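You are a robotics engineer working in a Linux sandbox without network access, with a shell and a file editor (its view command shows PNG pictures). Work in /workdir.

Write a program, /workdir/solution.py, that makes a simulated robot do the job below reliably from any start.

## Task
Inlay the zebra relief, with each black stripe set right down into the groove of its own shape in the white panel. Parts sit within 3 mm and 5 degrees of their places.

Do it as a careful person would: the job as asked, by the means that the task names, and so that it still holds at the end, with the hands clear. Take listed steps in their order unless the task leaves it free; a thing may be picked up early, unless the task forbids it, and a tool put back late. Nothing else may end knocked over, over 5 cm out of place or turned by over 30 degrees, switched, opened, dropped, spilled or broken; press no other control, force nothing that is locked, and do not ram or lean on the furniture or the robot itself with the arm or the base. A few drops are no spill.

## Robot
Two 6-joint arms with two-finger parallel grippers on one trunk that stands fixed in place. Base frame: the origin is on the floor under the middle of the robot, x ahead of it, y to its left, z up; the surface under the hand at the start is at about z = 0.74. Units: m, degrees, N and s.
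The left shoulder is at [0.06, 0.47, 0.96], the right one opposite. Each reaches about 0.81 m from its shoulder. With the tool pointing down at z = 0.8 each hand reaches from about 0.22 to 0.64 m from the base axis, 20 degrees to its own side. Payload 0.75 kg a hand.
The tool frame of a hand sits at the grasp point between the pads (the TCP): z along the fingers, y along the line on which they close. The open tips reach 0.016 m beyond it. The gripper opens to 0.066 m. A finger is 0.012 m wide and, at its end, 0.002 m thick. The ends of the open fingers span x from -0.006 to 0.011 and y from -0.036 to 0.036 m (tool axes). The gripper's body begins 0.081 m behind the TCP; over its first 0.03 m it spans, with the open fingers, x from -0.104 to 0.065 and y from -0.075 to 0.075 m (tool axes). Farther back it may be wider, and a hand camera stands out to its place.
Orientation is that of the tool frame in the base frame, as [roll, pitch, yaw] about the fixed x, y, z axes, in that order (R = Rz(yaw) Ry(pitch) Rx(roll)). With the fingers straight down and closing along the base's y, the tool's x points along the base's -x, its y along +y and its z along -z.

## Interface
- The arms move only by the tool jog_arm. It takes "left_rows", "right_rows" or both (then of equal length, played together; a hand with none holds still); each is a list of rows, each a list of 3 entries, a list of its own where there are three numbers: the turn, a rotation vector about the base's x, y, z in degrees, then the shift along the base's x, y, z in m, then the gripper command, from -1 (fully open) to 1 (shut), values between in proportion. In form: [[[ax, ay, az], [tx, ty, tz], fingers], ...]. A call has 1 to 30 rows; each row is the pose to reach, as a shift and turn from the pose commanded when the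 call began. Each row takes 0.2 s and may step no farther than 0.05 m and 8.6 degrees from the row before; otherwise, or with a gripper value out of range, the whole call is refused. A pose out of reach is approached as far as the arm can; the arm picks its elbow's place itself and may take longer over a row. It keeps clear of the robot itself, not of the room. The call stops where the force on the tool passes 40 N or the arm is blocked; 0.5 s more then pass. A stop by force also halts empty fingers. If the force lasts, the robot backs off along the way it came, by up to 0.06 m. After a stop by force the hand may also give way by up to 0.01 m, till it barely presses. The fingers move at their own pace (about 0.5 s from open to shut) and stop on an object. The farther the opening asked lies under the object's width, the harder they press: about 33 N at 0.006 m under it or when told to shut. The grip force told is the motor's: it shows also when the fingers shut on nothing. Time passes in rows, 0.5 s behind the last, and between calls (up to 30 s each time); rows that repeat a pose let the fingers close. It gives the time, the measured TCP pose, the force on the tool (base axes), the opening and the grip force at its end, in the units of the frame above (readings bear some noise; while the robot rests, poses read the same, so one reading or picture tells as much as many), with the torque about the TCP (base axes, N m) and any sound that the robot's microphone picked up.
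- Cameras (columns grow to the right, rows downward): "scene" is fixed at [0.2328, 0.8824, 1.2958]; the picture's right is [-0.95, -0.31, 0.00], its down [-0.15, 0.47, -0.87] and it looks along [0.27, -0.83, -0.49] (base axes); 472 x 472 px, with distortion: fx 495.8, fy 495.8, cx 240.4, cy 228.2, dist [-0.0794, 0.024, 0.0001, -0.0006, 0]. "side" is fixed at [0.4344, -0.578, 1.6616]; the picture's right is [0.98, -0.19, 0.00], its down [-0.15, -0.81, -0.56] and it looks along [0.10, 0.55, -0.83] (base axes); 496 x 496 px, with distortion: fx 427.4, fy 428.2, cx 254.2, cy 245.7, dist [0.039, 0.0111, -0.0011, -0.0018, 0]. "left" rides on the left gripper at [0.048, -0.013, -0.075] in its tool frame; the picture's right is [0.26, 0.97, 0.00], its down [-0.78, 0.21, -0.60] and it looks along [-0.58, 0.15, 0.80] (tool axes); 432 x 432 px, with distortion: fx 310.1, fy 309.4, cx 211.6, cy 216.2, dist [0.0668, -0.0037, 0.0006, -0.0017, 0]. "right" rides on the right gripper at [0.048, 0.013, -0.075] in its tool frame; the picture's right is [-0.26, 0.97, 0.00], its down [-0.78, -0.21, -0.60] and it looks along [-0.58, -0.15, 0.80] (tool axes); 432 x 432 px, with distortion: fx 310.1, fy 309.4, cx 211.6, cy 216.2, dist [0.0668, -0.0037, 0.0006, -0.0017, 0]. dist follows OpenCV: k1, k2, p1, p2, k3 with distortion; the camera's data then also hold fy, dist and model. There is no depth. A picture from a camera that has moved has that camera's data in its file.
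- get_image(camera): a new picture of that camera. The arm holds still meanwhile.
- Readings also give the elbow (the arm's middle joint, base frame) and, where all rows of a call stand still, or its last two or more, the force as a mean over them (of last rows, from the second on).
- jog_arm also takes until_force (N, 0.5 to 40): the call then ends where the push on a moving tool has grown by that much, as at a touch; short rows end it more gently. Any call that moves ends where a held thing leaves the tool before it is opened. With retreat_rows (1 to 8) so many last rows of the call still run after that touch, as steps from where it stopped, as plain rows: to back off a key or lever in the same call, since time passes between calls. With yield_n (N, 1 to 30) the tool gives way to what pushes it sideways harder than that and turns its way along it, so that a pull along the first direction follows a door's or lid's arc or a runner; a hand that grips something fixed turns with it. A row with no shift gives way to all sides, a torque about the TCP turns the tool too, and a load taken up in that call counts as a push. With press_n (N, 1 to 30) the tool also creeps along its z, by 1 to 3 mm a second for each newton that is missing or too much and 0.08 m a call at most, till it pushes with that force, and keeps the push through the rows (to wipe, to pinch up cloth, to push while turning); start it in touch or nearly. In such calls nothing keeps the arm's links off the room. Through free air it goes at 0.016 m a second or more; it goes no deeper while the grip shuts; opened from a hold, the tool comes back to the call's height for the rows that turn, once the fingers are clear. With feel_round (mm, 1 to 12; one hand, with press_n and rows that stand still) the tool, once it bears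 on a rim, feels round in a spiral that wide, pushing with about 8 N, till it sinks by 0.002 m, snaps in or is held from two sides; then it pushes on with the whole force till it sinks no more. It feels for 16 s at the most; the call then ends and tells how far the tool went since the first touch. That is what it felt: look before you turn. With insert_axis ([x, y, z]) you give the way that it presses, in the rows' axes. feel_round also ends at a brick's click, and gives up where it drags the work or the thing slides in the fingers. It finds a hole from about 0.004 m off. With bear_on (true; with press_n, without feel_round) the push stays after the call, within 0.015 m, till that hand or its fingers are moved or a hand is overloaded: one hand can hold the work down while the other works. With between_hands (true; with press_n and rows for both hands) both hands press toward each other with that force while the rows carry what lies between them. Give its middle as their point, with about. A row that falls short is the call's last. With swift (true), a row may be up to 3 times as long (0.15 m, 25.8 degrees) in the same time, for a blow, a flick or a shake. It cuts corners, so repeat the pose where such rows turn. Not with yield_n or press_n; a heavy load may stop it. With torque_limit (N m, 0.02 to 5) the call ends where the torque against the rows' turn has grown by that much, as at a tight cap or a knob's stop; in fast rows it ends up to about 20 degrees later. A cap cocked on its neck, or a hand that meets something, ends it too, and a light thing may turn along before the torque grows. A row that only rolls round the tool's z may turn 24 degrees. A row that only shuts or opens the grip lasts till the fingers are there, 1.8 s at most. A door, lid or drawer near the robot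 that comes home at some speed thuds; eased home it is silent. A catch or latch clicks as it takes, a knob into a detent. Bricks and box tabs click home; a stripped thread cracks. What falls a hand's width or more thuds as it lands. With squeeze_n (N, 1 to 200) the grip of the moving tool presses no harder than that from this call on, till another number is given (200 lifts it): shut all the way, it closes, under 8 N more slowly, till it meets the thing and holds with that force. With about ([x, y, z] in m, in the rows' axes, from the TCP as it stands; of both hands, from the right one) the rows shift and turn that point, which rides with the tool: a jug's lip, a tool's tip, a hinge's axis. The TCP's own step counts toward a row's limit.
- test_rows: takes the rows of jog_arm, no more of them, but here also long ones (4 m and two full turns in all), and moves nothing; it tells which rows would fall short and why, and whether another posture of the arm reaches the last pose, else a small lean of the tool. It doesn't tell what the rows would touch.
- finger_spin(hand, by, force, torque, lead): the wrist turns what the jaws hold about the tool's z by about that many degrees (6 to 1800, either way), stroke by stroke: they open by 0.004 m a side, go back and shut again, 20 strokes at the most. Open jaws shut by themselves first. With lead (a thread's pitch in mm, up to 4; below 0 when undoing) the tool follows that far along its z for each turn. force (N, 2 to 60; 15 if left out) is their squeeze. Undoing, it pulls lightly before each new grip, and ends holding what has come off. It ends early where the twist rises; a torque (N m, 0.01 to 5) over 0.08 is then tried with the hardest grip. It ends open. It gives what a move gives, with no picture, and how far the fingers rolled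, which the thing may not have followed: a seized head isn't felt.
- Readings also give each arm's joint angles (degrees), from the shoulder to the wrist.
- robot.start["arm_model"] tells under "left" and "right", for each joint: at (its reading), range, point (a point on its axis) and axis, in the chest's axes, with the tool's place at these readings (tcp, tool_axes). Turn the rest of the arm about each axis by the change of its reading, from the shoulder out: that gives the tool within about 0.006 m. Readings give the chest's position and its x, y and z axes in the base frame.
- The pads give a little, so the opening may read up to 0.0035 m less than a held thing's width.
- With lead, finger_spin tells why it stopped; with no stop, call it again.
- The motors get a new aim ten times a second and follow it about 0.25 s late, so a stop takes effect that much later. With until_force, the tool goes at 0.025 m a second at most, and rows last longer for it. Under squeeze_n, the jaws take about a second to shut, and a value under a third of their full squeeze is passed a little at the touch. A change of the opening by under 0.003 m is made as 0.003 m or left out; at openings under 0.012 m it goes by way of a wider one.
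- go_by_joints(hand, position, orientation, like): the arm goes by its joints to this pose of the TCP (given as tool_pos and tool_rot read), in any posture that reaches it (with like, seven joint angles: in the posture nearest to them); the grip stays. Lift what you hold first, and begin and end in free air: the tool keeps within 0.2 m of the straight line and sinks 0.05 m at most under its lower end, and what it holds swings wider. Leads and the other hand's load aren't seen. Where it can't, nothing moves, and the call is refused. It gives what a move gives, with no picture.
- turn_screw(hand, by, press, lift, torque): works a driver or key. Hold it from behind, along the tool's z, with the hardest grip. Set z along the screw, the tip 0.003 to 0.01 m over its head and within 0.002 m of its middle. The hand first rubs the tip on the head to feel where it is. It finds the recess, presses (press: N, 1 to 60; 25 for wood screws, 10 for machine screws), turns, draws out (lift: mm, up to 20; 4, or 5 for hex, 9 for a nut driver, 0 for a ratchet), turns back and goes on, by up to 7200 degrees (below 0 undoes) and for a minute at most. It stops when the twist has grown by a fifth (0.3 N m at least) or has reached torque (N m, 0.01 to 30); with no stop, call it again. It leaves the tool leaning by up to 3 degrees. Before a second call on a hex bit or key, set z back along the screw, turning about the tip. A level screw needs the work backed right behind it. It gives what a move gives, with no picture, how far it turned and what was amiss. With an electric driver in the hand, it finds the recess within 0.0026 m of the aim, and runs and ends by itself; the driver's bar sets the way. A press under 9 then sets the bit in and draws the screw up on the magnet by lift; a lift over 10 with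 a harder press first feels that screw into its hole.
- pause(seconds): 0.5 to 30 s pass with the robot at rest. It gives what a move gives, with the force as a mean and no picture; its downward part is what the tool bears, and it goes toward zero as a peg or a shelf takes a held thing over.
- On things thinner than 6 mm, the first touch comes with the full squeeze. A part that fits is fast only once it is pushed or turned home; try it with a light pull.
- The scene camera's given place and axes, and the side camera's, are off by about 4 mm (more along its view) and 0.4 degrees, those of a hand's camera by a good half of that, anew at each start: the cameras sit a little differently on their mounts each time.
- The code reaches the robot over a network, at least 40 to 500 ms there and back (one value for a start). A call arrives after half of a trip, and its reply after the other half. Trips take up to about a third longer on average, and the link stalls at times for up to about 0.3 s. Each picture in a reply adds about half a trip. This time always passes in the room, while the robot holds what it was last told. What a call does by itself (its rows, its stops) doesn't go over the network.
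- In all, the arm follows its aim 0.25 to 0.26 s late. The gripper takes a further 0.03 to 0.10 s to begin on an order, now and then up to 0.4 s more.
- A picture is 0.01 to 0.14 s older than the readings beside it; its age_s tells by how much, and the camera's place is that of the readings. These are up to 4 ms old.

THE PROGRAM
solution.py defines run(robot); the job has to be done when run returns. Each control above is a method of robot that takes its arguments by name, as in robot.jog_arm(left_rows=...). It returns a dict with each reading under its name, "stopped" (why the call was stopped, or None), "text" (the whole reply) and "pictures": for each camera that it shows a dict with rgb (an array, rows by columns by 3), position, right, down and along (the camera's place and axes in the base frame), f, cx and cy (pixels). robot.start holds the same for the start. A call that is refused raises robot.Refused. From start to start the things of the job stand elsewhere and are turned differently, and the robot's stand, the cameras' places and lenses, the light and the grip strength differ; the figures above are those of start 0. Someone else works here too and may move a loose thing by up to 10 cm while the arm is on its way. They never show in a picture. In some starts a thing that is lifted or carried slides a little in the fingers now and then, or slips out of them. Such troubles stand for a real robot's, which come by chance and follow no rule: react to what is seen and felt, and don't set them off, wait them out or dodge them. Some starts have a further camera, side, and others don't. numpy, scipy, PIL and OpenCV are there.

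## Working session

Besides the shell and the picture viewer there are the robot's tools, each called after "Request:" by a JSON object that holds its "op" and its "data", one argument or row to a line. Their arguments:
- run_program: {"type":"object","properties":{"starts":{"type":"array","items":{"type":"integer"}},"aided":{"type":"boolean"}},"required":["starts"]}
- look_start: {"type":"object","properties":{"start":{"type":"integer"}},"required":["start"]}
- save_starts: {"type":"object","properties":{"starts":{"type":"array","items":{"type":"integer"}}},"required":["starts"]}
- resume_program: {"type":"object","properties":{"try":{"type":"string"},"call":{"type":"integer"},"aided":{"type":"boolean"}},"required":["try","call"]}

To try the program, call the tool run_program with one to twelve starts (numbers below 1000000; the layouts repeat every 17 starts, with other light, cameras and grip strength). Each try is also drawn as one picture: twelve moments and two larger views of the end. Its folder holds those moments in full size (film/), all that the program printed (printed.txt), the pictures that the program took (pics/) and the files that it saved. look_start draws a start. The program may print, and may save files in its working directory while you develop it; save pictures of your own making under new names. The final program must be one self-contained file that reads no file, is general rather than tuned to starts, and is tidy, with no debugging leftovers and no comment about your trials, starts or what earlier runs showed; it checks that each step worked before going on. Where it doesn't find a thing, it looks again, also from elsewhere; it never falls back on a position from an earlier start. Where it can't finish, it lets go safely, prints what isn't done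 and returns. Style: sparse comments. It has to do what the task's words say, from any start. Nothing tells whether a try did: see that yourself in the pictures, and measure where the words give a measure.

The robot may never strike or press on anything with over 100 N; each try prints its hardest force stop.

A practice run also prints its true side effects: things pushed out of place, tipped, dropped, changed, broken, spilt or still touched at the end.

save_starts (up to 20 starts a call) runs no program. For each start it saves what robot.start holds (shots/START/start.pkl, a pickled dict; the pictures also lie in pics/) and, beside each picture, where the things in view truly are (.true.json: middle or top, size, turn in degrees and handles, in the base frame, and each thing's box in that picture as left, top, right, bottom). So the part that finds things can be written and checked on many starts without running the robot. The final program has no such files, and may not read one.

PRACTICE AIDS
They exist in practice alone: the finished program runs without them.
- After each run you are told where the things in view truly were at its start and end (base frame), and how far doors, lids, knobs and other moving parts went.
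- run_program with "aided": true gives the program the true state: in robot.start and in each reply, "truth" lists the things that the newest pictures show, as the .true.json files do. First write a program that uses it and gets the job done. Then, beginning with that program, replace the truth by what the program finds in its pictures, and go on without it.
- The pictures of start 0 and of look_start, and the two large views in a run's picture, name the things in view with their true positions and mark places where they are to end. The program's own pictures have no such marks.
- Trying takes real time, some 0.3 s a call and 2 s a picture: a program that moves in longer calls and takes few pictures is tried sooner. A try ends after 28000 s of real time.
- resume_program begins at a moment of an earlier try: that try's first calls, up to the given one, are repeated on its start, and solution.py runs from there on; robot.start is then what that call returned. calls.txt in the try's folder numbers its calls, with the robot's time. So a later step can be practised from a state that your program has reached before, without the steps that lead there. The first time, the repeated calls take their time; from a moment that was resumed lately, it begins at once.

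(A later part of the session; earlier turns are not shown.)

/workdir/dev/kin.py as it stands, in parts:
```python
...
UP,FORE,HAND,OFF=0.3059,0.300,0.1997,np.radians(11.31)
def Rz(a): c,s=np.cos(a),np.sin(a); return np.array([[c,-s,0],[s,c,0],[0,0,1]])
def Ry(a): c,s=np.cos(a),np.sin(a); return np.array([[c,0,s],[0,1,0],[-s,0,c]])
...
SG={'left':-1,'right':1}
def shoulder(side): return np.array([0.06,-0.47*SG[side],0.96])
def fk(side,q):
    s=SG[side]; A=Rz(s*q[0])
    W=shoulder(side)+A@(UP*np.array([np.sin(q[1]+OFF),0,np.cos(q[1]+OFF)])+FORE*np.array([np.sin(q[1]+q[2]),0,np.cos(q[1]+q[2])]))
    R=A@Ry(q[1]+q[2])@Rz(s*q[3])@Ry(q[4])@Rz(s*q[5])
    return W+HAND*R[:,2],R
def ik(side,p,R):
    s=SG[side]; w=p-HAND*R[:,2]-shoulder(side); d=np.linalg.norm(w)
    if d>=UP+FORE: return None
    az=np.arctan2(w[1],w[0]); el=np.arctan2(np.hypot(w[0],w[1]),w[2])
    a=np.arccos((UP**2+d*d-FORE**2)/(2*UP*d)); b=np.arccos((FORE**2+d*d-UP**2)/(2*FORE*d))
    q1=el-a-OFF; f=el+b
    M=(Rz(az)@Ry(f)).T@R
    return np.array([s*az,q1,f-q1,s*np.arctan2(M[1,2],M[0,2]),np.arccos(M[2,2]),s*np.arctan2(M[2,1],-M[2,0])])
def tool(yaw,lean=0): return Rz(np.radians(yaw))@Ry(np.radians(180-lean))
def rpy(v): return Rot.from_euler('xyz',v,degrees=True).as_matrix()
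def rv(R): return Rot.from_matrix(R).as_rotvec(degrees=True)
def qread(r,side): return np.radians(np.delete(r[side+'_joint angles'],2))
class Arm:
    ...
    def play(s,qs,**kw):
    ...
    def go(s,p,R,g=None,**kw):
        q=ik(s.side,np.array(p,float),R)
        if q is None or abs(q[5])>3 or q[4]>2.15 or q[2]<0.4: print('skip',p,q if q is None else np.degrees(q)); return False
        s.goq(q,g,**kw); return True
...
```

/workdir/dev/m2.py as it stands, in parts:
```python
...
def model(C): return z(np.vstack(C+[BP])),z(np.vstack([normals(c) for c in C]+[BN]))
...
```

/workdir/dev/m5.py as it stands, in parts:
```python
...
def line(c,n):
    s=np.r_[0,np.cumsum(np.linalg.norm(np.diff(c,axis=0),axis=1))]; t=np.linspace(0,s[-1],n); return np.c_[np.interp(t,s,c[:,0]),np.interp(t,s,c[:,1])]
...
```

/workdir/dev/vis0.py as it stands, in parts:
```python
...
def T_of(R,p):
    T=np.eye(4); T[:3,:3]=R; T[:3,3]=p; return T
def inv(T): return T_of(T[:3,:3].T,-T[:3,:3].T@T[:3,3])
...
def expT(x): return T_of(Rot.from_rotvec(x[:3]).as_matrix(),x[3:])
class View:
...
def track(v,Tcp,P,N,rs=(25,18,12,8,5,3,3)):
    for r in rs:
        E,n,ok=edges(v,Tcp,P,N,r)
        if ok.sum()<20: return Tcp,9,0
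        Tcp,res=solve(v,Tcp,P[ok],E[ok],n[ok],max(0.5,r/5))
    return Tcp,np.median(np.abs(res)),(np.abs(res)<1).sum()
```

```bash
cd /workdir; cat > dev/h1.py <<'EOF'
import sys; sys.path.insert(0,'dev')
from m2 import *; from kin import *
np.set_printoptions(suppress=True,linewidth=200,precision=2)
C,V=pickle.load(open('dev/m4.pkl','rb')); P,N=model(C); P=P[::2]; N=N[::2]
Tp=T_of(np.eye(3),[0.542,0.055,0.762])
log=pickle.load(open('runs/004_start7/log.pkl','rb'))
for i,l in enumerate(log):
    if l['side']!='left' or l['tag'] in('str',): continue
    v=View(l['pic']); r=l['read']; Tr=T_of(rpy(r['left_tool_rot']),r['left_tool_pos']); Ttc=inv(Tr)@v.T
    if i==0: Tm=Ttc; print(Tm.round(4))
    best=None
    for dx in (0,-.008,.008):
        T,m,n=track(v,inv(v.T)@Tp@T_of(np.eye(3),[dx,0,0]),P,N)
        if best is None or n>best[2]: best=(T,m,n)
    T,m,n=best
    if n<200: continue
    Tt=Tp@inv(T)@inv(Tm); Trd=v.T@inv(Tm)
    qt=ik('left',Tt[:3,3],Tt[:3,:3]); qr=ik('left',Trd[:3,3],Trd[:3,:3])
    print(i,l['tag'],np.degrees(l['q']).round(1),'r-c',np.degrees(qr-l['q']),'t-r',np.degrees(qt-qr),(Tt-Trd)[:3,3]*1000,rv(Tt[:3,:3]@Trd[:3,:3].T))
EOF
python3 dev/h1.py
```

```text
[[ 0.26 -0.78 -0.58  0.05]
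 [ 0.97  0.21  0.15 -0.01]
 [ 0.   -0.6   0.8  -0.07]
 [ 0.    0.    0.    1.  ]]
0 far [36.1 14.4 96.8  0.8 58.7 -4.3] r-c [-0.24  0.8  -0.26  0.94  0.83 -0.52] t-r [-1.24 -0.88  0.3   2.96  0.75 -2.09] [-2.31  2.41  5.32] [-1.97  1.46  0.23]
1 far [ 29.3  10.  106.5  22.4  46.3 126.1] r-c [ 0.68  1.33 -1.38 -2.84  2.06  2.72] t-r [-2.04 -1.21  1.44  4.77 -0.32 -4.36] [0.3  4.96 5.5 ] [-3.21  0.31  0.28]
2 top [ 36.3  19.5 101.3  22.3  31.  141.9] r-c [ 0.08 -0.8  -0.33 -3.28  2.59  3.21] t-r [-1.41 -0.6  -0.12  3.38  1.13 -2.55] [2.94 4.22 6.48] [-1.69  1.01  0.52]
3 top [ 31.3  29.3  85.   22.4  38.8 139.1] r-c [ 0.32 -0.37 -0.51 -2.9   1.91  2.76] t-r [-1.41 -0.49 -0.17  3.33  1.14 -2.42] [2.94 4.8  6.92] [-1.92  0.94  0.25]
4 top [ 44.2  29.8  88.2  14.   31.5 156.3] r-c [ 0.38 -0.45 -0.82 -3.12  2.6   3.15] t-r [-1.33 -0.75  0.14  3.53  0.87 -2.63] [3.14 4.94 6.45] [-1.47  1.3   0.47]
5 top [ 35.5  39.1  75.6  19.7  36.9 144.7] r-c [ 0.66 -0.45  0.24 -3.29  1.46  3.22] t-r [-1.34 -0.47 -0.25  3.36  1.24 -2.36] [3.62 4.78 6.86] [-1.74  1.23  0.32]
6 top [ 35.7  23.4 111.6  38.5  18.9 123.8] r-c [ 0.91  1.11 -0.28 -7.05  0.96  7.71] t-r [-1.75 -0.82  0.43  5.88  0.98 -5.21] [4.39 5.38 6.39] [-2.1   0.77  1.03]
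7 top [ 30.4  31.7  96.3  32.9  26.9 126.1] r-c [ 0.93 -0.8   0.8  -4.36  0.38  4.93] t-r [-1.37 -0.49 -0.33  3.1   1.48 -2.15] [4.31 4.44 6.77] [-1.69  0.95  0.82]
8 top [ 26.4  41.6  77.3  27.9  36.4 129.3] r-c [ 0.72 -0.46  0.83 -2.95  0.28  2.91] t-r [-1.28 -0.49 -0.16  3.11  1.15 -2.21] [3.65 4.82 7.28] [-1.9   0.71  0.44]
9 top [ 35.1  46.2  68.5  20.   37.1 144.2] r-c [ 0.35 -0.28  0.27 -2.78  1.18  2.64] t-r [-1.28 -0.56 -0.06  3.35  1.1  -2.34] [3.52 4.89 7.02] [-1.76  1.17  0.32]
10 top [ 39.2  37.5  85.2  21.1  28.3 145.2] r-c [ 0.48  1.88 -0.35 -3.96  1.59  3.79] t-r [-1.33 -0.54 -0.25  3.47  1.39 -2.49] [4.26 4.43 6.62] [-1.49  1.36  0.69]
11 top [ 44.2  30.6  98.3  20.6  21.1 149. ] r-c [ 0.05  1.81 -0.44 -4.31  1.75  4.1 ] t-r [-1.09 -0.9   0.39  2.98  0.48 -2.16] [3.68 4.43 6.41] [-1.21  0.72  0.99]
13 fr [ 38.7  48.6  64.1 -12.3  50.2  35.1] r-c [-0.41 -0.59  1.65  0.78 -0.71 -0.62] t-r [-0.81 -1.07  1.17  2.69  0.03 -1.43] [-2.68  3.91  3.13] [-1.41  1.51  0.55]
14 hyst [ 39.2  48.8  63.6 -11.8  50.7  35.6] r-c [-0.34 -0.59  1.52  0.19 -0.97 -0.6 ] t-r [-0.83 -1.05  1.14  2.71  0.03 -1.47] [-2.46  3.94  3.07] [-1.41  1.53  0.53]
15 hyst [ 39.7  49.1  63.1 -11.3  51.2  36.1] r-c [-0.31 -0.68  1.5   0.25 -0.83 -0.47] t-r [-0.83 -1.05  1.12  2.68  0.05 -1.44] [-2.36  3.91  3.19] [-1.39  1.53  0.52]
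16 hyst [ 40.2  49.3  62.6 -10.8  51.7  36.6] r-c [-0.36 -0.52  1.32  0.46 -0.86 -0.69] t-r [-0.8  -1.07  1.13  2.66  0.08 -1.42] [-2.44  3.69  3.5 ] [-1.38  1.53  0.49]
17 hyst [ 40.7  49.6  62.1 -10.3  52.2  37.1] r-c [-0.21 -0.75  1.71  0.18 -0.84 -0.44] t-r [-0.81 -1.06  1.12  2.69  0.08 -1.45] [-2.47  3.6   3.46] [-1.39  1.57  0.47]
18 hyst [ 40.2  49.3  62.6 -10.8  51.7  36.6] r-c [ 0.1  -0.55  1.37  0.23 -0.6  -0.01] t-r [-0.82 -0.99  0.99  2.63  0.11 -1.47] [-1.98  3.61  3.44] [-1.36  1.51  0.46]
19 hyst [ 39.7  49.1  63.1 -11.3  51.2  36.1] r-c [ 0.02 -0.25  1.18  0.56 -0.51 -0.4 ] t-r [-0.79 -1.06  1.14  2.62  0.02 -1.37] [-2.47  3.62  3.27] [-1.38  1.5   0.51]
20 hyst [ 39.2  48.8  63.6 -11.8  50.7  35.6] r-c [ 0.1   0.    1.22  0.45 -0.7   0.08] t-r [-0.83 -1.06  1.11  2.68  0.06 -1.44] [-2.33  3.91  3.32] [-1.39  1.52  0.55]
21 hyst [ 38.7  48.6  64.1 -12.3  50.2  35.1] r-c [ 0.01  0.25  0.89  0.65 -0.54 -0.23] t-r [-0.84 -1.07  1.19  2.69 -0.   -1.45] [-2.42  4.13  3.05] [-1.41  1.51  0.55]
22 hyst [ 38.2  48.3  64.6 -12.8  49.7  34.6] r-c [-0.09  0.48  0.85  0.82 -0.47 -0.61] t-r [-0.81 -1.07  1.18  2.66  0.03 -1.39] [-2.63  3.98  3.06] [-1.39  1.5   0.6 ]
23 hyst [ 37.7  48.1  65.1 -13.3  49.2  34.1] r-c [-0.    0.7   1.41  0.68 -1.01 -0.48] t-r [-0.8  -1.04  1.09  2.62  0.13 -1.37] [-2.58  4.04  3.18] [-1.33  1.49  0.65]
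24 hyst [ 37.2  47.8  65.6 -13.8  48.7  33.6] r-c [ 0.03  0.87  1.1   0.55 -0.55 -0.05] t-r [-0.82 -1.01  1.03  2.66  0.13 -1.42] [-2.46  4.01  3.05] [-1.36  1.49  0.64]
25 hyst [ 36.7  47.6  66.1 -14.3  48.2  33.1] r-c [-0.04  1.06  0.79  0.64 -0.22 -0.33] t-r [-0.8  -1.    1.07  2.69  0.07 -1.43] [-2.65  3.83  2.85] [-1.41  1.48  0.63]
26 hyst [ 37.2  47.8  65.6 -13.8  48.7  33.6] r-c [-0.22  0.82  1.27  0.12 -0.74 -0.45] t-r [-0.83 -1.03  1.09  2.7   0.12 -1.44] [-2.67  4.14  2.95] [-1.38  1.52  0.65]
27 hyst [ 37.7  48.1  65.1 -13.3  49.2  34.1] r-c [-0.17  0.58  1.67  0.39 -1.05 -0.77] t-r [-0.79 -1.01  1.07  2.58  0.12 -1.33] [-2.58  3.99  2.97] [-1.32  1.47  0.67]
28 hyst [ 38.2  48.3  64.6 -12.8  49.7  34.6] r-c [-0.17  0.35  1.47 -0.04 -0.8  -0.5 ] t-r [-0.81 -1.05  1.17  2.64  0.02 -1.36] [-2.63  4.09  2.88] [-1.37  1.49  0.63]
29 hyst [ 38.7  48.6  64.1 -12.3  50.2  35.1] r-c [-0.27  0.06  1.68  0.24 -0.9  -0.39] t-r [-0.82 -1.01  1.05  2.66  0.1  -1.42] [-2.36  3.9   3.11] [-1.38  1.51  0.59]
30 dith [ 38.7  48.6  64.1 -12.3  50.2  35.1] r-c [ 0.04  0.14  0.85  0.24 -0.34 -0.17] t-r [-0.82 -1.05  1.14  2.69  0.06 -1.43] [-2.53  3.97  3.08] [-1.39  1.54  0.56]
31 dith [ 38.7  48.6  64.1 -12.3  50.2  35.1] r-c [ 0.11  0.04  1.4   0.14 -0.81  0.  ] t-r [-0.82 -1.    1.02  2.64  0.08 -1.42] [-2.16  3.83  3.14] [-1.37  1.48  0.57]
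32 dith [ 38.7  48.6  64.1 -12.3  50.2  35.1] r-c [ 0.02  0.94  0.94  0.17 -0.77 -0.16] t-r [-0.81 -1.03  1.12  2.6   0.04 -1.36] [-2.36  3.95  3.05] [-1.36  1.48  0.61]
33 dith [ 38.7  48.6  64.1 -12.3  50.2  35.1] r-c [-0.1   0.01  0.74  0.68 -0.43 -0.61] t-r [-0.82 -1.11  1.2   2.71  0.06 -1.47] [-2.7   4.    3.35] [-1.4   1.54  0.52]
34 wait [ 38.7  48.6  64.1 -12.3  50.2  35.1] r-c [-0.12  0.04  0.67  0.66 -0.45 -0.61] t-r [-0.81 -1.11  1.19  2.7   0.07 -1.45] [-2.73  3.93  3.36] [-1.4   1.54  0.53]
35 wait [ 38.7  48.6  64.1 -12.3  50.2  35.1] r-c [-0.11  0.01  0.68  0.64 -0.44 -0.59] t-r [-0.83 -1.07  1.17  2.67 -0.01 -1.43] [-2.37  4.02  3.14] [-1.41  1.48  0.54]
36 wait [ 38.7  48.6  64.1 -12.3  50.2  35.1] r-c [-0.13  0.03  0.66  0.63 -0.46 -0.6 ] t-r [-0.82 -1.06  1.16  2.65  0.   -1.4 ] [-2.42  3.93  3.14] [-1.41  1.48  0.55]
```

```bash
cd /workdir; cat dev/kin.py > solution.py; cat >> solution.py <<'EOF'
def run(robot):
    import io,contextlib
    log=[]; out=[]
    L=Arm(robot,'left',log); R=Arm(robot,'right',log)
    R.go([0.30,-0.35,1.0],tool(0))
    L.go([0.45,0.09,0.83],tool(-10,0),0.5)
    q0=L.q.copy()
    with contextlib.redirect_stdout(io.StringIO()):
      for j in range(6):
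        st=np.radians([0.08,0.2,0.2,0.15,0.15,0.15][j])
        for k in list(range(1,13))+list(range(11,-13,-1))+list(range(-11,1)):
            q=q0.copy(); q[j]+=k*st
            L.play([q]); out.append(('j',j,q,L.last))
      p0,R0=fk('left',q0)
      for j in range(3):
        for k in list(range(1,17))+list(range(15,-1,-1)):
            p=p0.copy(); p[j]-=k*0.0007*(1 if j<2 else 2)
            L.play([ik('left',p,R0)]); out.append(('c',j,L.q,L.last))
    pickle.dump(out,open('log.pkl','wb'))
EOF
```

```text
(no output)
```

Request:
{"op": "run_program", "data": {
  "starts": [7]
}}

```text
start 7: the program ran to its end; ended at 331 s after 386 calls; force stops 0; side effects: none; picture: runs/007_start7/film.png
truly, at the start (base frame, m): zebra stripe middle [0.592, 0.24, 0.749], turned 80.0 degrees; zebra stripe middle [0.489, 0.29, 0.749], turned 14.0 degrees; zebra stripe middle [0.645, -0.242, 0.749], turned -24.0 degrees; zebra stripe middle [0.653, 0.335, 0.749], turned -10.0 degrees; zebra stripe middle [0.362, -0.181, 0.749], turned -95.0 degrees; zebra stripe middle [0.51, -0.33, 0.749], turned 98.0 degrees; zebra stripe middle [0.571, -0.366, 0.749], turned 92.0 degrees; zebra stripe middle [0.43, 0.32, 0.749], turned 81.0 degrees; zebra stripe middle [0.362, 0.319, 0.749], turned -98.0 degrees; zebra stripe middle [0.516, 0.405, 0.749], turned -124.0 degrees; zebra stripe middle [0.508, -0.2, 0.749], turned -94.0 degrees; zebra stripe middle [0.607, -0.142, 0.749], turned 6.0 degrees; zebra stripe middle [0.459, -0.233, 0.749], turned 88.0 degrees; grooved panel middle [0.542, 0.055, 0.751], turned -90.0 degrees
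truly, at the end (base frame, m): zebra stripe middle [0.592, 0.24, 0.749], turned 80.0 degrees; zebra stripe middle [0.489, 0.29, 0.749], turned 14.0 degrees; zebra stripe middle [0.645, -0.242, 0.749], turned -24.0 degrees; zebra stripe middle [0.653, 0.335, 0.749], turned -10.0 degrees; zebra stripe middle [0.362, -0.181, 0.749], turned -95.0 degrees; zebra stripe middle [0.51, -0.33, 0.749], turned 98.0 degrees; zebra stripe middle [0.571, -0.366, 0.749], turned 92.0 degrees; zebra stripe middle [0.43, 0.32, 0.749], turned 81.0 degrees; zebra stripe middle [0.362, 0.319, 0.749], turned -98.0 degrees; zebra stripe middle [0.516, 0.405, 0.749], turned -124.0 degrees; zebra stripe middle [0.508, -0.2, 0.749], turned -94.0 degrees; zebra stripe middle [0.607, -0.142, 0.749], turned 6.0 degrees; zebra stripe middle [0.459, -0.233, 0.749], turned 88.0 degrees; grooved panel middle [0.542, 0.055, 0.751], turned -90.0 degrees; flower heart middle [0.362, -0.505, 0.747], turned -90.0 degrees; small petal ring middle [0.432, -0.5, 0.744], turned -90.0 degrees
r [ 0.3  -0.35  1.  ] [ 27. -16. 118.  -0.  77.  27.] e [-0.2  4.   3.4] dq [ 0.54  0.44 -1.07  0.32  1.03  0.28] [10.3, 7.0, 4.1] None 
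l [0.45 0.09 0.83] [44. 47. 61. -0. 72. 34.] e [-1.8  3.8  2.9] dq [-0.22 -1.21  1.72  0.17 -0.62 -0.07] [-15.6, 14.4, -1.0] None
```

```bash
cd /workdir; python3 -c "import matplotlib; print(matplotlib.__version__)"; cat > dev/plot.py <<'EOF'
import cv2,numpy as np
COL=[(200,0,0),(0,140,0),(0,0,220),(0,160,200),(180,0,180),(160,160,0),(0,0,0)]
def plot(series,title='',w=560,h=330,dots=True):
    im=np.full((h,w,3),255,np.uint8)
    X=np.concatenate([s[0] for s in series]); Y=np.concatenate([s[1] for s in series])
    x0,x1,y0,y1=X.min(),X.max()+1e-9,Y.min(),Y.max()+1e-9
    f=lambda x,y:np.c_[45+(np.asarray(x)-x0)/(x1-x0)*(w-55),h-22-(np.asarray(y)-y0)/(y1-y0)*(h-42)]
    for t in np.linspace(0,1,5):
        p=f([x0+t*(x1-x0)],[y0+t*(y1-y0)])[0].astype(int)
        cv2.line(im,(p[0],18),(p[0],h-22),(225,)*3); cv2.line(im,(45,p[1]),(w-10,p[1]),(225,)*3)
        cv2.putText(im,'%.3g'%(x0+t*(x1-x0)),(p[0]-15,h-6),0,0.38,(0,0,0)); cv2.putText(im,'%.3g'%(y0+t*(y1-y0)),(1,p[1]+4),0,0.38,(0,0,0))
    for i,s in enumerate(series):
        p=f(s[0],s[1]); cv2.polylines(im,[(p*16).astype(np.int32)],False,COL[i%7],1,cv2.LINE_AA,4)
        if dots:
            for q in p: cv2.circle(im,tuple(q.astype(int)),2,COL[i%7],-1)
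    cv2.putText(im,title,(50,13),0,0.45,(0,0,0)); return im
def grid(ims,path,cols=3):
    ims=list(ims)
    while len(ims)%cols: ims.append(np.full_like(ims[0],255))
    cv2.imwrite(path,np.vstack([np.hstack(ims[i:i+cols]) for i in range(0,len(ims),cols)]))
EOF
python3 - <<'EOF'
import sys; sys.path.insert(0,'dev')
from kin import *; from plot import *
out=pickle.load(open('runs/007_start7/log.pkl','rb'))
ims=[]
for j in range(6):
    o=[x for x in out if x[0]=='j' and x[1]==j]
    qc=np.degrees([x[2] for x in o]); qr=np.degrees([ik('left',np.array(x[3]['left_tool_pos']),rpy(x[3]['left_tool_rot'])) for x in o]); qq=np.degrees([qread(x[3],'left') for x in o])
    n=np.arange(len(o))
    ims.append(plot([(n,qq[:,k]-qc[-1,k]) for k in range(6)]+[(n,qc[:,j]-qc[-1,j])],'joint %d'%j))
for j in range(3):
    o=[x for x in out if x[0]=='c' and x[1]==j]
    pc=np.array([fk('left',x[2])[0] for x in o])*1000; pr=np.array([x[3]['left_tool_pos'] for x in o])*1000; n=np.arange(len(o))
    ims.append(plot([(n,pr[:,k]-pc[-1,k]) for k in range(3)]+[(n,pc[:,j]-pc[-1,j])],'cart %d'%j))
grid(ims,'view/t.png')
EOF
```

```text
Traceback (most recent call last):
  File "<string>", line 1, in <module>
    import matplotlib; print(matplotlib.__version__)
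    ^^^^^^^^^^^^^^^^^
ModuleNotFoundError: No module named 'matplotlib'
```

View /workdir/view/t.png

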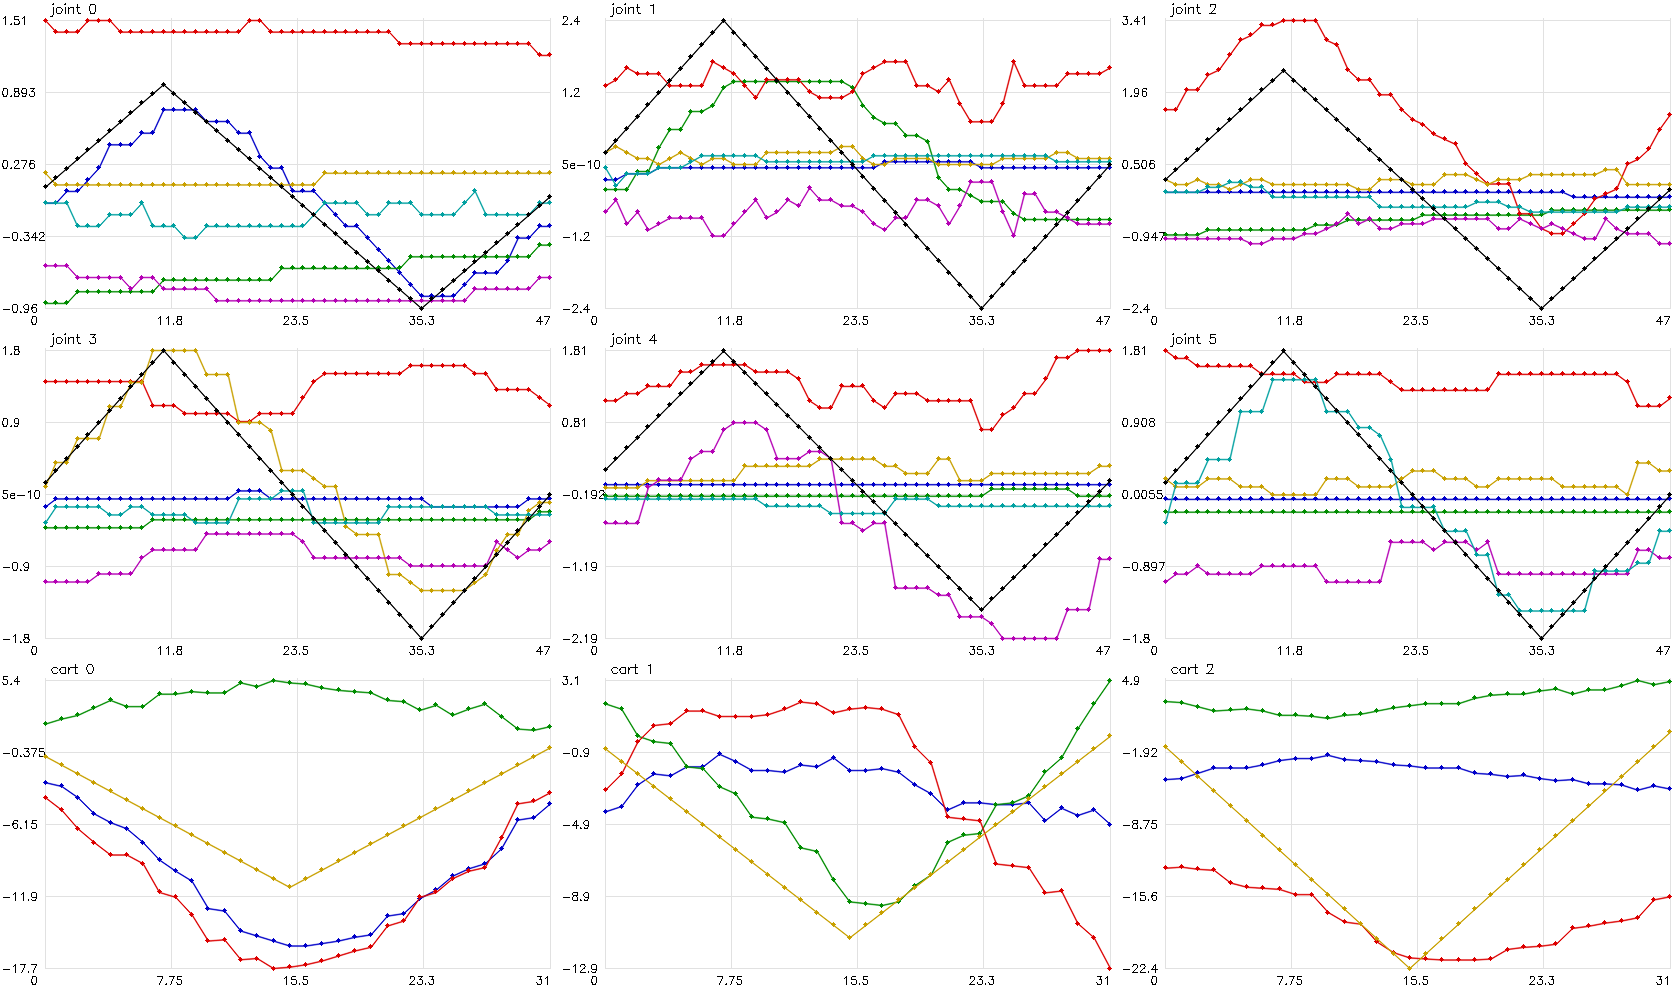

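```bash
cd /workdir; python3 - <<'EOF'
import sys; sys.path.insert(0,'dev')
from kin import *; from plot import *
out=pickle.load(open('runs/007_start7/log.pkl','rb'))
ims=[]
for t,j in (('j',5),('j',3),('j',0),('c',0),('c',1),('c',2)):
    o=[x for x in out if x[0]==t and x[1]==j]
    F=[fk('left',x[2]) for x in o]; A=Rz(-o[0][2][0])
    e=np.array([np.array(x[3]['left_tool_pos'])-f[0] for x,f in zip(o,F)])@A*1000; n=np.arange(len(o))
    r=np.array([rv(rpy(x[3]['left_tool_rot'])@f[1].T) for x,f in zip(o,F)])@A
    f=np.array([x[3]['left_wrist_force'] for x in o])@A
    ims+=[plot([(n,e[:,k]-e[0,k]) for k in range(3)],'%s%d pos err radial(b) tang(g) z(r)'%(t,j),h=230),plot([(n,r[:,k]) for k in range(3)],'rot err',h=230),plot([(n,f[:,k]) for k in range(3)],'force',h=230)]
grid(ims,'view/t.png')
EOF
```

```text
(no output)
```

View /workdir/view/t.png

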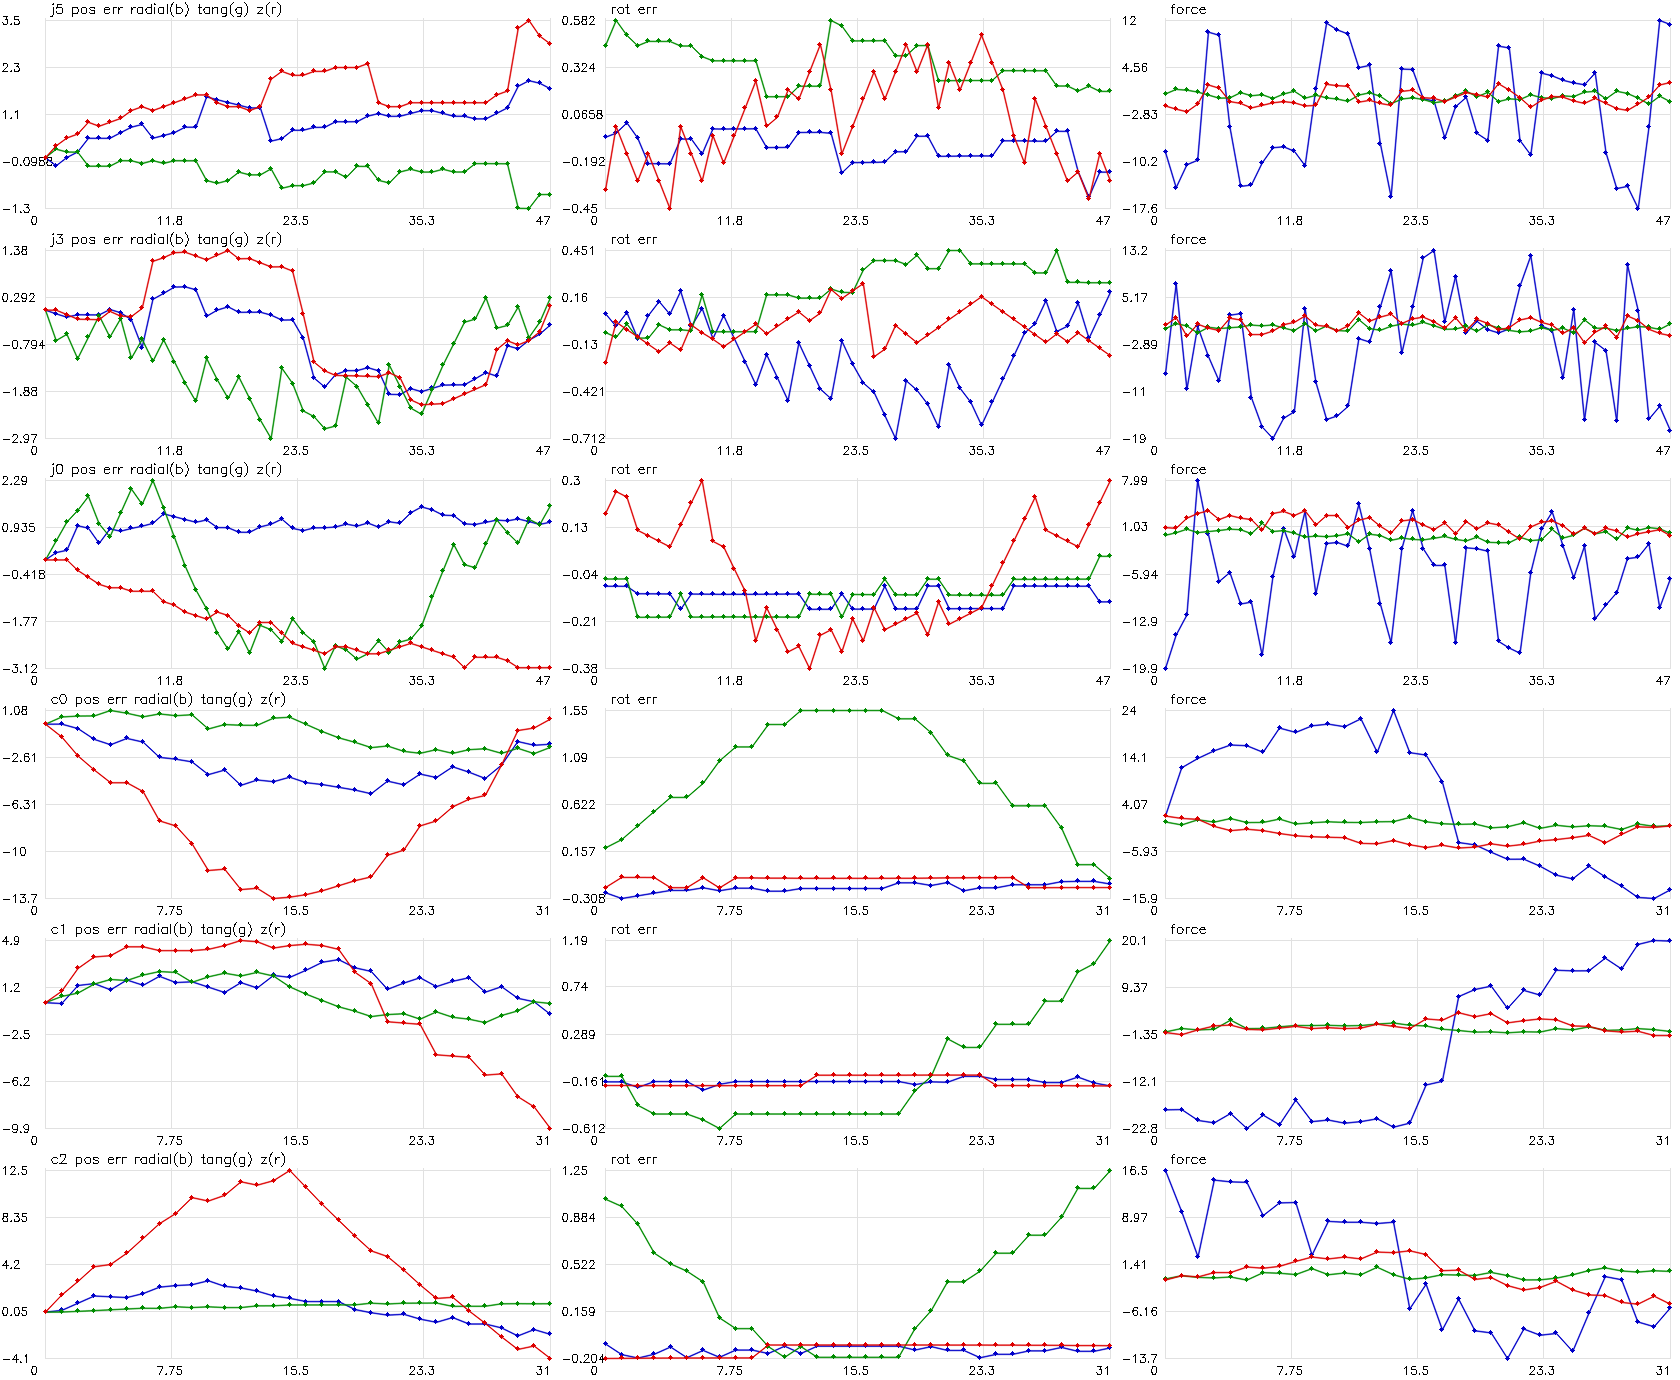

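```bash
cd /workdir; cat > dev/c1.py <<'EOF'
import sys; sys.path.insert(0,'dev')
from m2 import *; from kin import *
np.set_printoptions(suppress=True,linewidth=200,precision=2)
C,V=pickle.load(open('dev/m4.pkl','rb')); P,N=model(C); P=P[::3]; N=N[::3]
Tp=T_of(np.eye(3),[0.542,0.055,0.762])
obs={'left':[],'right':[]}
L=[(l[1],l[2]['pictures'][l[1]],l[3]) for l in pickle.load(open('runs/003_start7/log.pkl','rb')) if l[1] in obs and l[0]!='g']+[(l['cam'],l['pic'],l['read']) for l in pickle.load(open('runs/004_start7/log.pkl','rb')) if l['tag'] in('far','top','fr','str')]
for side,pic,r in L:
    v=View(pic); Tr=T_of(rpy(r[side+'_tool_rot']),r[side+'_tool_pos'])
    best=None
    for dx in (0,-.008,.008):
        T,m,n=track(v,inv(v.T)@Tp@T_of(np.eye(3),[dx,0,0]),P,N)
        if best is None or n>best[2]: best=(T,m,n)
    T,m,n=best
    if n>220 and m<0.2: obs[side].append((v.T,Tp@inv(T),inv(Tr)@v.T,n))
pickle.dump(obs,open('dev/c1.pkl','wb'))
for s in obs:
    M=np.mean([o[2] for o in obs[s]],0); print(s,len(obs[s])); print(np.round(M*1000,1))
EOF
python3 dev/c1.py; cat > dev/c2.py <<'EOF'
import sys; sys.path.insert(0,'dev')
from vis0 import *; from kin import *
from scipy.optimize import least_squares
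np.set_printoptions(suppress=True,linewidth=200,precision=2)
obs=pickle.load(open('dev/c1.pkl','rb'))
def axes(side,q):
    s=SG[side]; A=Rz(s*q[0]); S=shoulder(side)
    E=S+A@(UP*np.array([np.sin(q[1]+OFF),0,np.cos(q[1]+OFF)])); F=A@Ry(q[1]+q[2]); W=E+FORE*F[:,2]; G=F@Rz(s*q[3]); R=G@Ry(q[4])@Rz(s*q[5])
    return np.array([S,S,E,W,W,W]),np.array([[0,0,s],A[:,1],A[:,1],s*F[:,2],G[:,1],s*R[:,2]]),R
def grav(side,q):
    O,A,R=axes(side,q); m=[(0.8,O[0]*.3+O[2]*.7,2),(0.7,(O[2]+O[3])/2,3),(0.7,O[3]+R@[-0.012,0,0.085],6)]
    return np.array([sum(A[j]@np.cross(c-O[j],[0,0,-9.81*w]) for w,c,k in m if j<k) for j in range(6)])
for side in obs:
    M=np.mean([o[2] for o in obs[side]],0); u,_,vt=np.linalg.svd(M[:3,:3]); M[:3,:3]=u@vt
    D=[]
    for Tr,Tt,_,n in obs[side]:
        t=Tr@inv(M); q=ik(side,t[:3,3],t[:3,:3]); D.append((q,grav(side,q),Tt))
    for name,sd in (('off',[2]*6+[1e-3]*6+[1e-3]*6+[.3]*3+[2]*3+[1e-3]*6),('flex',[2]*6+[1e-3,.3,.3,2,2,2]+[1e-3]*6+[.3]*3+[2]*3+[1e-3]*6),('flex+back',[2]*6+[1e-3,.3,.3,2,2,2]+[1e-3,1e-3,1e-3,.5,.5,.5]+[.3]*3+[2]*3+[1e-3]*6),('flex+base',[2]*6+[1e-3,.3,.3,2,2,2]+[1e-3]*6+[.3]*3+[2]*3+[.3]*3+[3]*3)):
        sd=np.array(sd); sc=np.r_[[np.pi/180]*3,[1e-3]*3]
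        def res(x):
            r=[]
            for q,g,Tt in D:
                p,R=fk(side,q+np.radians(x[:6]+x[6:12]*g+x[12:18]*np.tanh(g/0.02))); T=expT(x[24:]*sc)@T_of(R,p)@expT(x[18:24]*sc)@M
                r.append(np.r_[(T-Tt)[:3,3]*1000,rv(T[:3,:3]@Tt[:3,:3].T)])
            return np.array(r)
        s=least_squares(lambda x:np.r_[(res(x*sd)/[.3,.3,.3,.1,.1,.1]).ravel(),x],np.zeros(30)); x=s.x*sd
        print(side,name,res(x).std(0),np.abs(res(x)).max(0),'\n   off',x[:6],'flex',x[6:12],'back',x[12:18],'mount',x[18:24],'base',x[24:])
EOF
python3 dev/c2.py
```

```text
left 24
[[ 256.  -776.  -576.4   47.7]
 [ 966.7  205.3  152.9  -12.7]
 [  -0.3 -596.4  802.7  -75.1]
 [   0.     0.     0.  1000. ]]
right 2
[[-256.5 -774.9 -577.6   47.8]
 [ 966.5 -204.5 -154.8   13. ]
 [   1.8 -598.   801.5  -75.4]
 [   0.     0.     0.  1000. ]]
left off [0.78 1.18 0.73 0.24 0.16 0.14] [1.84 5.42 1.72 1.17 0.52 0.31] 
   off [-1.15 -0.37  0.3   2.98  0.23 -1.97] flex [ 0. -0.  0.  0.  0. -0.] back [ 0. -0.  0.  0.  0. -0.] mount [-0.14  0.03  0.04  1.52 -0.39 -3.68] base [-0.  0.  0. -0.  0. -0.]
left flex [0.78 1.17 0.71 0.25 0.16 0.15] [1.9  5.42 1.52 1.18 0.54 0.31] 
   off [-1.15 -0.25 -0.11  2.98  0.22 -1.97] flex [ 0.   -0.01  0.14 -0.01 -0.02 -0.51] back [-0. -0. -0.  0.  0. -0.] mount [-0.14  0.03  0.04  1.52 -0.38 -3.79] base [-0.  0.  0. -0.  0. -0.]
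left flex+back [0.75 1.16 0.69 0.25 0.18 0.14] [1.88 5.36 1.49 1.19 0.56 0.29] 
   off [-1.16 -0.26 -0.12  2.98  0.2  -1.95] flex [-0.   -0.01  0.15 -1.1  -0.07 -0.17] back [ 0.    0.    0.    0.13  0.01 -0.53] mount [-0.16  0.03  0.04  1.52 -0.31 -3.8 ] base [-0.  0.  0. -0.  0. -0.]
left flex+base [0.67 0.99 0.4  0.22 0.16 0.04] [2.3  4.34 1.41 0.96 0.59 0.09] 
   off [-0.94 -0.46 -0.25  2.55  0.6  -1.62] flex [-0.    0.03  0.08  0.02 -0.4  -0.  ] back [-0.  0.  0.  0.  0. -0.] mount [-0.13  0.06  0.04  1.5  -0.81 -5.62] base [-0.49  0.04 -0.03 -0.31 -6.98 -0.45]
right off [0.58 0.33 0.34 0.15 0.25 0.05] [0.65 0.35 0.35 0.16 0.26 0.07] 
   off [-0.84 -0.43  2.11  2.13 -0.05 -3.68] flex [-0. -0. -0. -0.  0. -0.] back [ 0.  0.  0. -0.  0.  0.] mount [ 0.62 -0.18 -0.08  4.01  4.93  3.24] base [-0.  0.  0.  0.  0. -0.]
right flex [0.58 0.34 0.27 0.16 0.25 0.05] [0.65 0.36 0.28 0.17 0.27 0.08] 
   off [-0.82 -0.26  2.22  2.07 -0.02 -3.63] flex [-0.   -0.01 -0.05 -0.33 -0.16 -0.  ] back [ 0. -0.  0. -0.  0.  0.] mount [ 0.64 -0.17 -0.08  3.91  4.95  2.89] base [-0.  0.  0.  0.  0. -0.]
right flex+back [0.58 0.34 0.27 0.16 0.25 0.05] [0.65 0.36 0.28 0.17 0.27 0.08] 
   off [-0.82 -0.26  2.22  1.94 -0.02 -3.64] flex [-0.   -0.01 -0.05 -0.31 -0.16 -0.  ] back [ 0.   -0.    0.   -0.14 -0.   -0.  ] mount [ 0.64 -0.18 -0.08  3.91  4.94  2.89] base [-0.  0.  0.  0.  0. -0.]
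right flex+base [0.52 0.1  0.22 0.12 0.24 0.08] [0.54 0.11 0.23 0.14 0.25 0.1 ] 
   off [-0.55 -1.18  2.34  1.51  0.24 -2.95] flex [ 0.   -0.03  0.13 -0.14 -0.15  0.  ] back [-0. -0.  0. -0.  0.  0.] mount [ 0.38  0.07 -0.07  0.57  0.69  1.11] base [ 0.06  0.42  0.2   2.45  1.2  -1.4 ]
```

```bash
cd /workdir; python3 - <<'EOF'
import sys; sys.path.insert(0,'dev')
from kin import *; from plot import *
np.set_printoptions(suppress=True,linewidth=200,precision=2)
def axes(side,q):
    s=SG[side]; A=Rz(s*q[0]); S=shoulder(side)
    E=S+A@(UP*np.array([np.sin(q[1]+OFF),0,np.cos(q[1]+OFF)])); F=A@Ry(q[1]+q[2]); W=E+FORE*F[:,2]; G=F@Rz(s*q[3]); R=G@Ry(q[4])@Rz(s*q[5])
    return np.array([S,S,E,W,W,W]),np.array([[0,0,s],A[:,1],A[:,1],s*F[:,2],G[:,1],s*R[:,2]]),R
def tau(side,r):
    p=np.array(r[side+'_tool_pos']); q=ik(side,p,rpy(r[side+'_tool_rot'])); O,A,R=axes(side,q)
    return q,np.cross(A,p-O)@r[side+'_wrist_force']+A@r[side+'_wrist_torque']
out=pickle.load(open('runs/007_start7/log.pkl','rb'))
Q,T=map(np.array,zip(*[tau('left',x[3]) for x in out])); D=np.degrees(Q-np.array([x[2] for x in out]))
log=[l for l in pickle.load(open('runs/004_start7/log.pkl','rb')) if l['side']=='left']
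Q2,T2=map(np.array,zip(*[tau('left',l['read']) for l in log])); D2=np.degrees(Q2-np.array([l['q'] for l in log]))
ims=[]
for j in range(6):
    im=plot([(D[:1,j],T[:1,j]),(np.r_[D[:,j],D2[:,j]][[np.argmin(np.r_[D[:,j],D2[:,j]]),np.argmax(np.r_[D[:,j],D2[:,j]])]],[np.r_[T[:,j],T2[:,j]].min(),np.r_[T[:,j],T2[:,j]].max()])],'j%d tau vs read-cmd'%j)
    X=np.r_[D[:,j],D2[:,j]]; Y=np.r_[T[:,j],T2[:,j]]
    for i,(x,y) in enumerate(zip(X,Y)): cv2.circle(im,(int(45+(x-X.min())/np.ptp(X)*505),int(308-(y-Y.min())/np.ptp(Y)*288)),2,(200,0,0) if i<len(D) else (0,0,255),-1)
    ims.append(im); print(j,np.polyfit(D[:,j],T[:,j],1))
grid(ims,'view/t.png')
EOF
```

```text
0 [1.41 0.05]
1 [0.24 0.29]
2 [ 3.97 -5.71]
3 [ 0.27 -0.03]
4 [-0.3   0.06]
5 [0.02 0.01]
```

View /workdir/view/t.png

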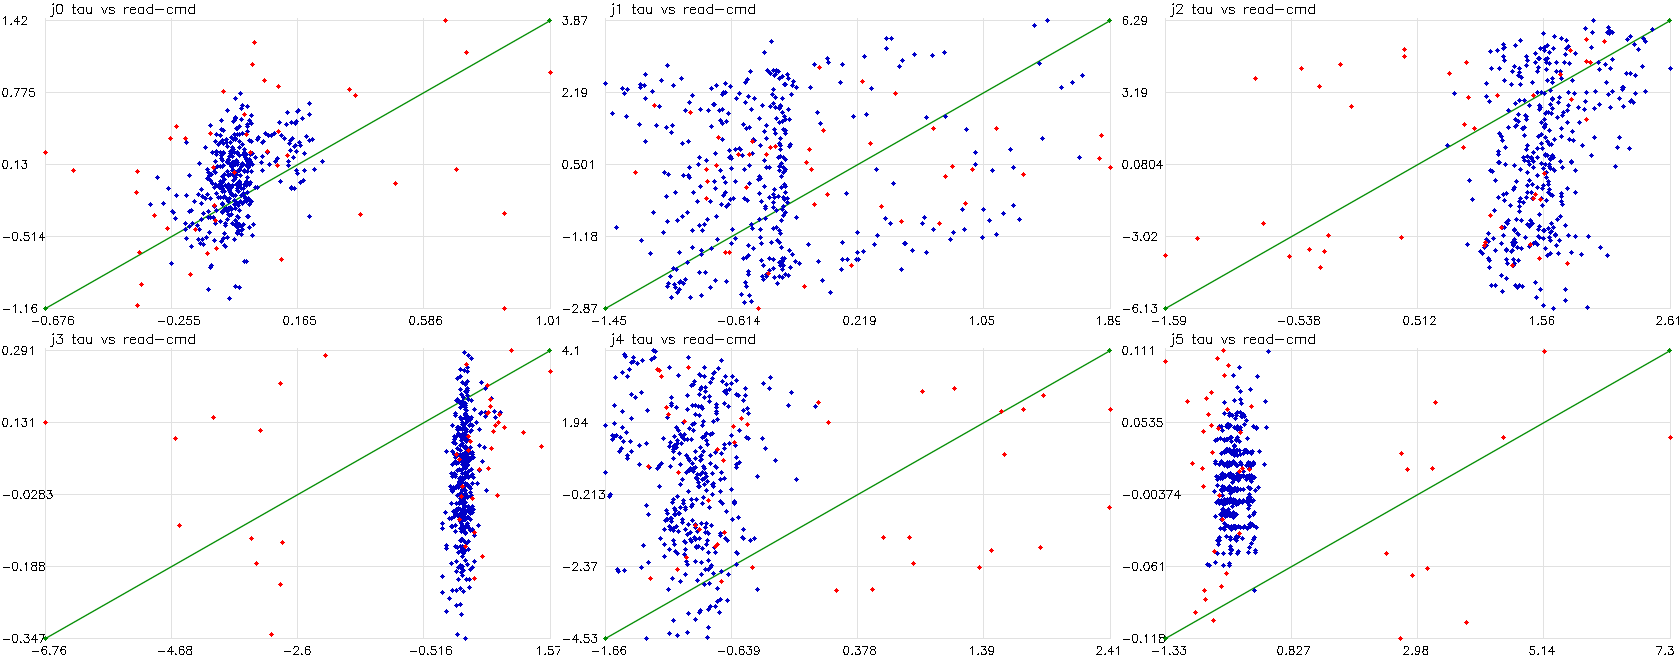

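```bash
cd /workdir; python3 - <<'EOF'
import sys; sys.path.insert(0,'dev')
from kin import *; from plot import *
np.set_printoptions(suppress=True,linewidth=200,precision=2)
def axes(side,q):
    s=SG[side]; A=Rz(s*q[0]); S=shoulder(side)
    E=S+A@(UP*np.array([np.sin(q[1]+OFF),0,np.cos(q[1]+OFF)])); F=A@Ry(q[1]+q[2]); W=E+FORE*F[:,2]; G=F@Rz(s*q[3]); R=G@Ry(q[4])@Rz(s*q[5])
    return np.array([S,S,E,W,W,W]),np.array([[0,0,s],A[:,1],A[:,1],s*F[:,2],G[:,1],s*R[:,2]]),R
def tau(side,r):
    p=np.array(r[side+'_tool_pos']); q=ik(side,p,rpy(r[side+'_tool_rot'])); O,A,R=axes(side,q)
    return q,np.cross(A,O[3]-O)@r[side+'_wrist_force']+A@r[side+'_wrist_torque']
out=pickle.load(open('runs/007_start7/log.pkl','rb'))
Q,T=map(np.array,zip(*[tau('left',x[3]) for x in out])); D=np.degrees(Q-np.array([x[2] for x in out]))
ims=[]
for j in range(6):
    X=D[:,j]; Y=T[:,j]
    im=plot([([X.min(),X.max()],[Y.min(),Y.max()])],'j%d tau vs read-cmd'%j)
    for i,(x,y) in enumerate(zip(X,Y)): cv2.circle(im,(int(45+(x-X.min())/np.ptp(X)*505),int(308-(y-Y.min())/np.ptp(Y)*288)),2,(200,0,0),-1)
    ims.append(im); print(j,np.polyfit(D[:,j],T[:,j],1))
grid(ims,'view/t.png')
EOF
```

```text
0 [1.41 0.05]
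1 [2.36 0.66]
2 [ 1.33 -1.92]
3 [ 0.11 -0.01]
4 [0.4  0.38]
5 [0.02 0.01]
```

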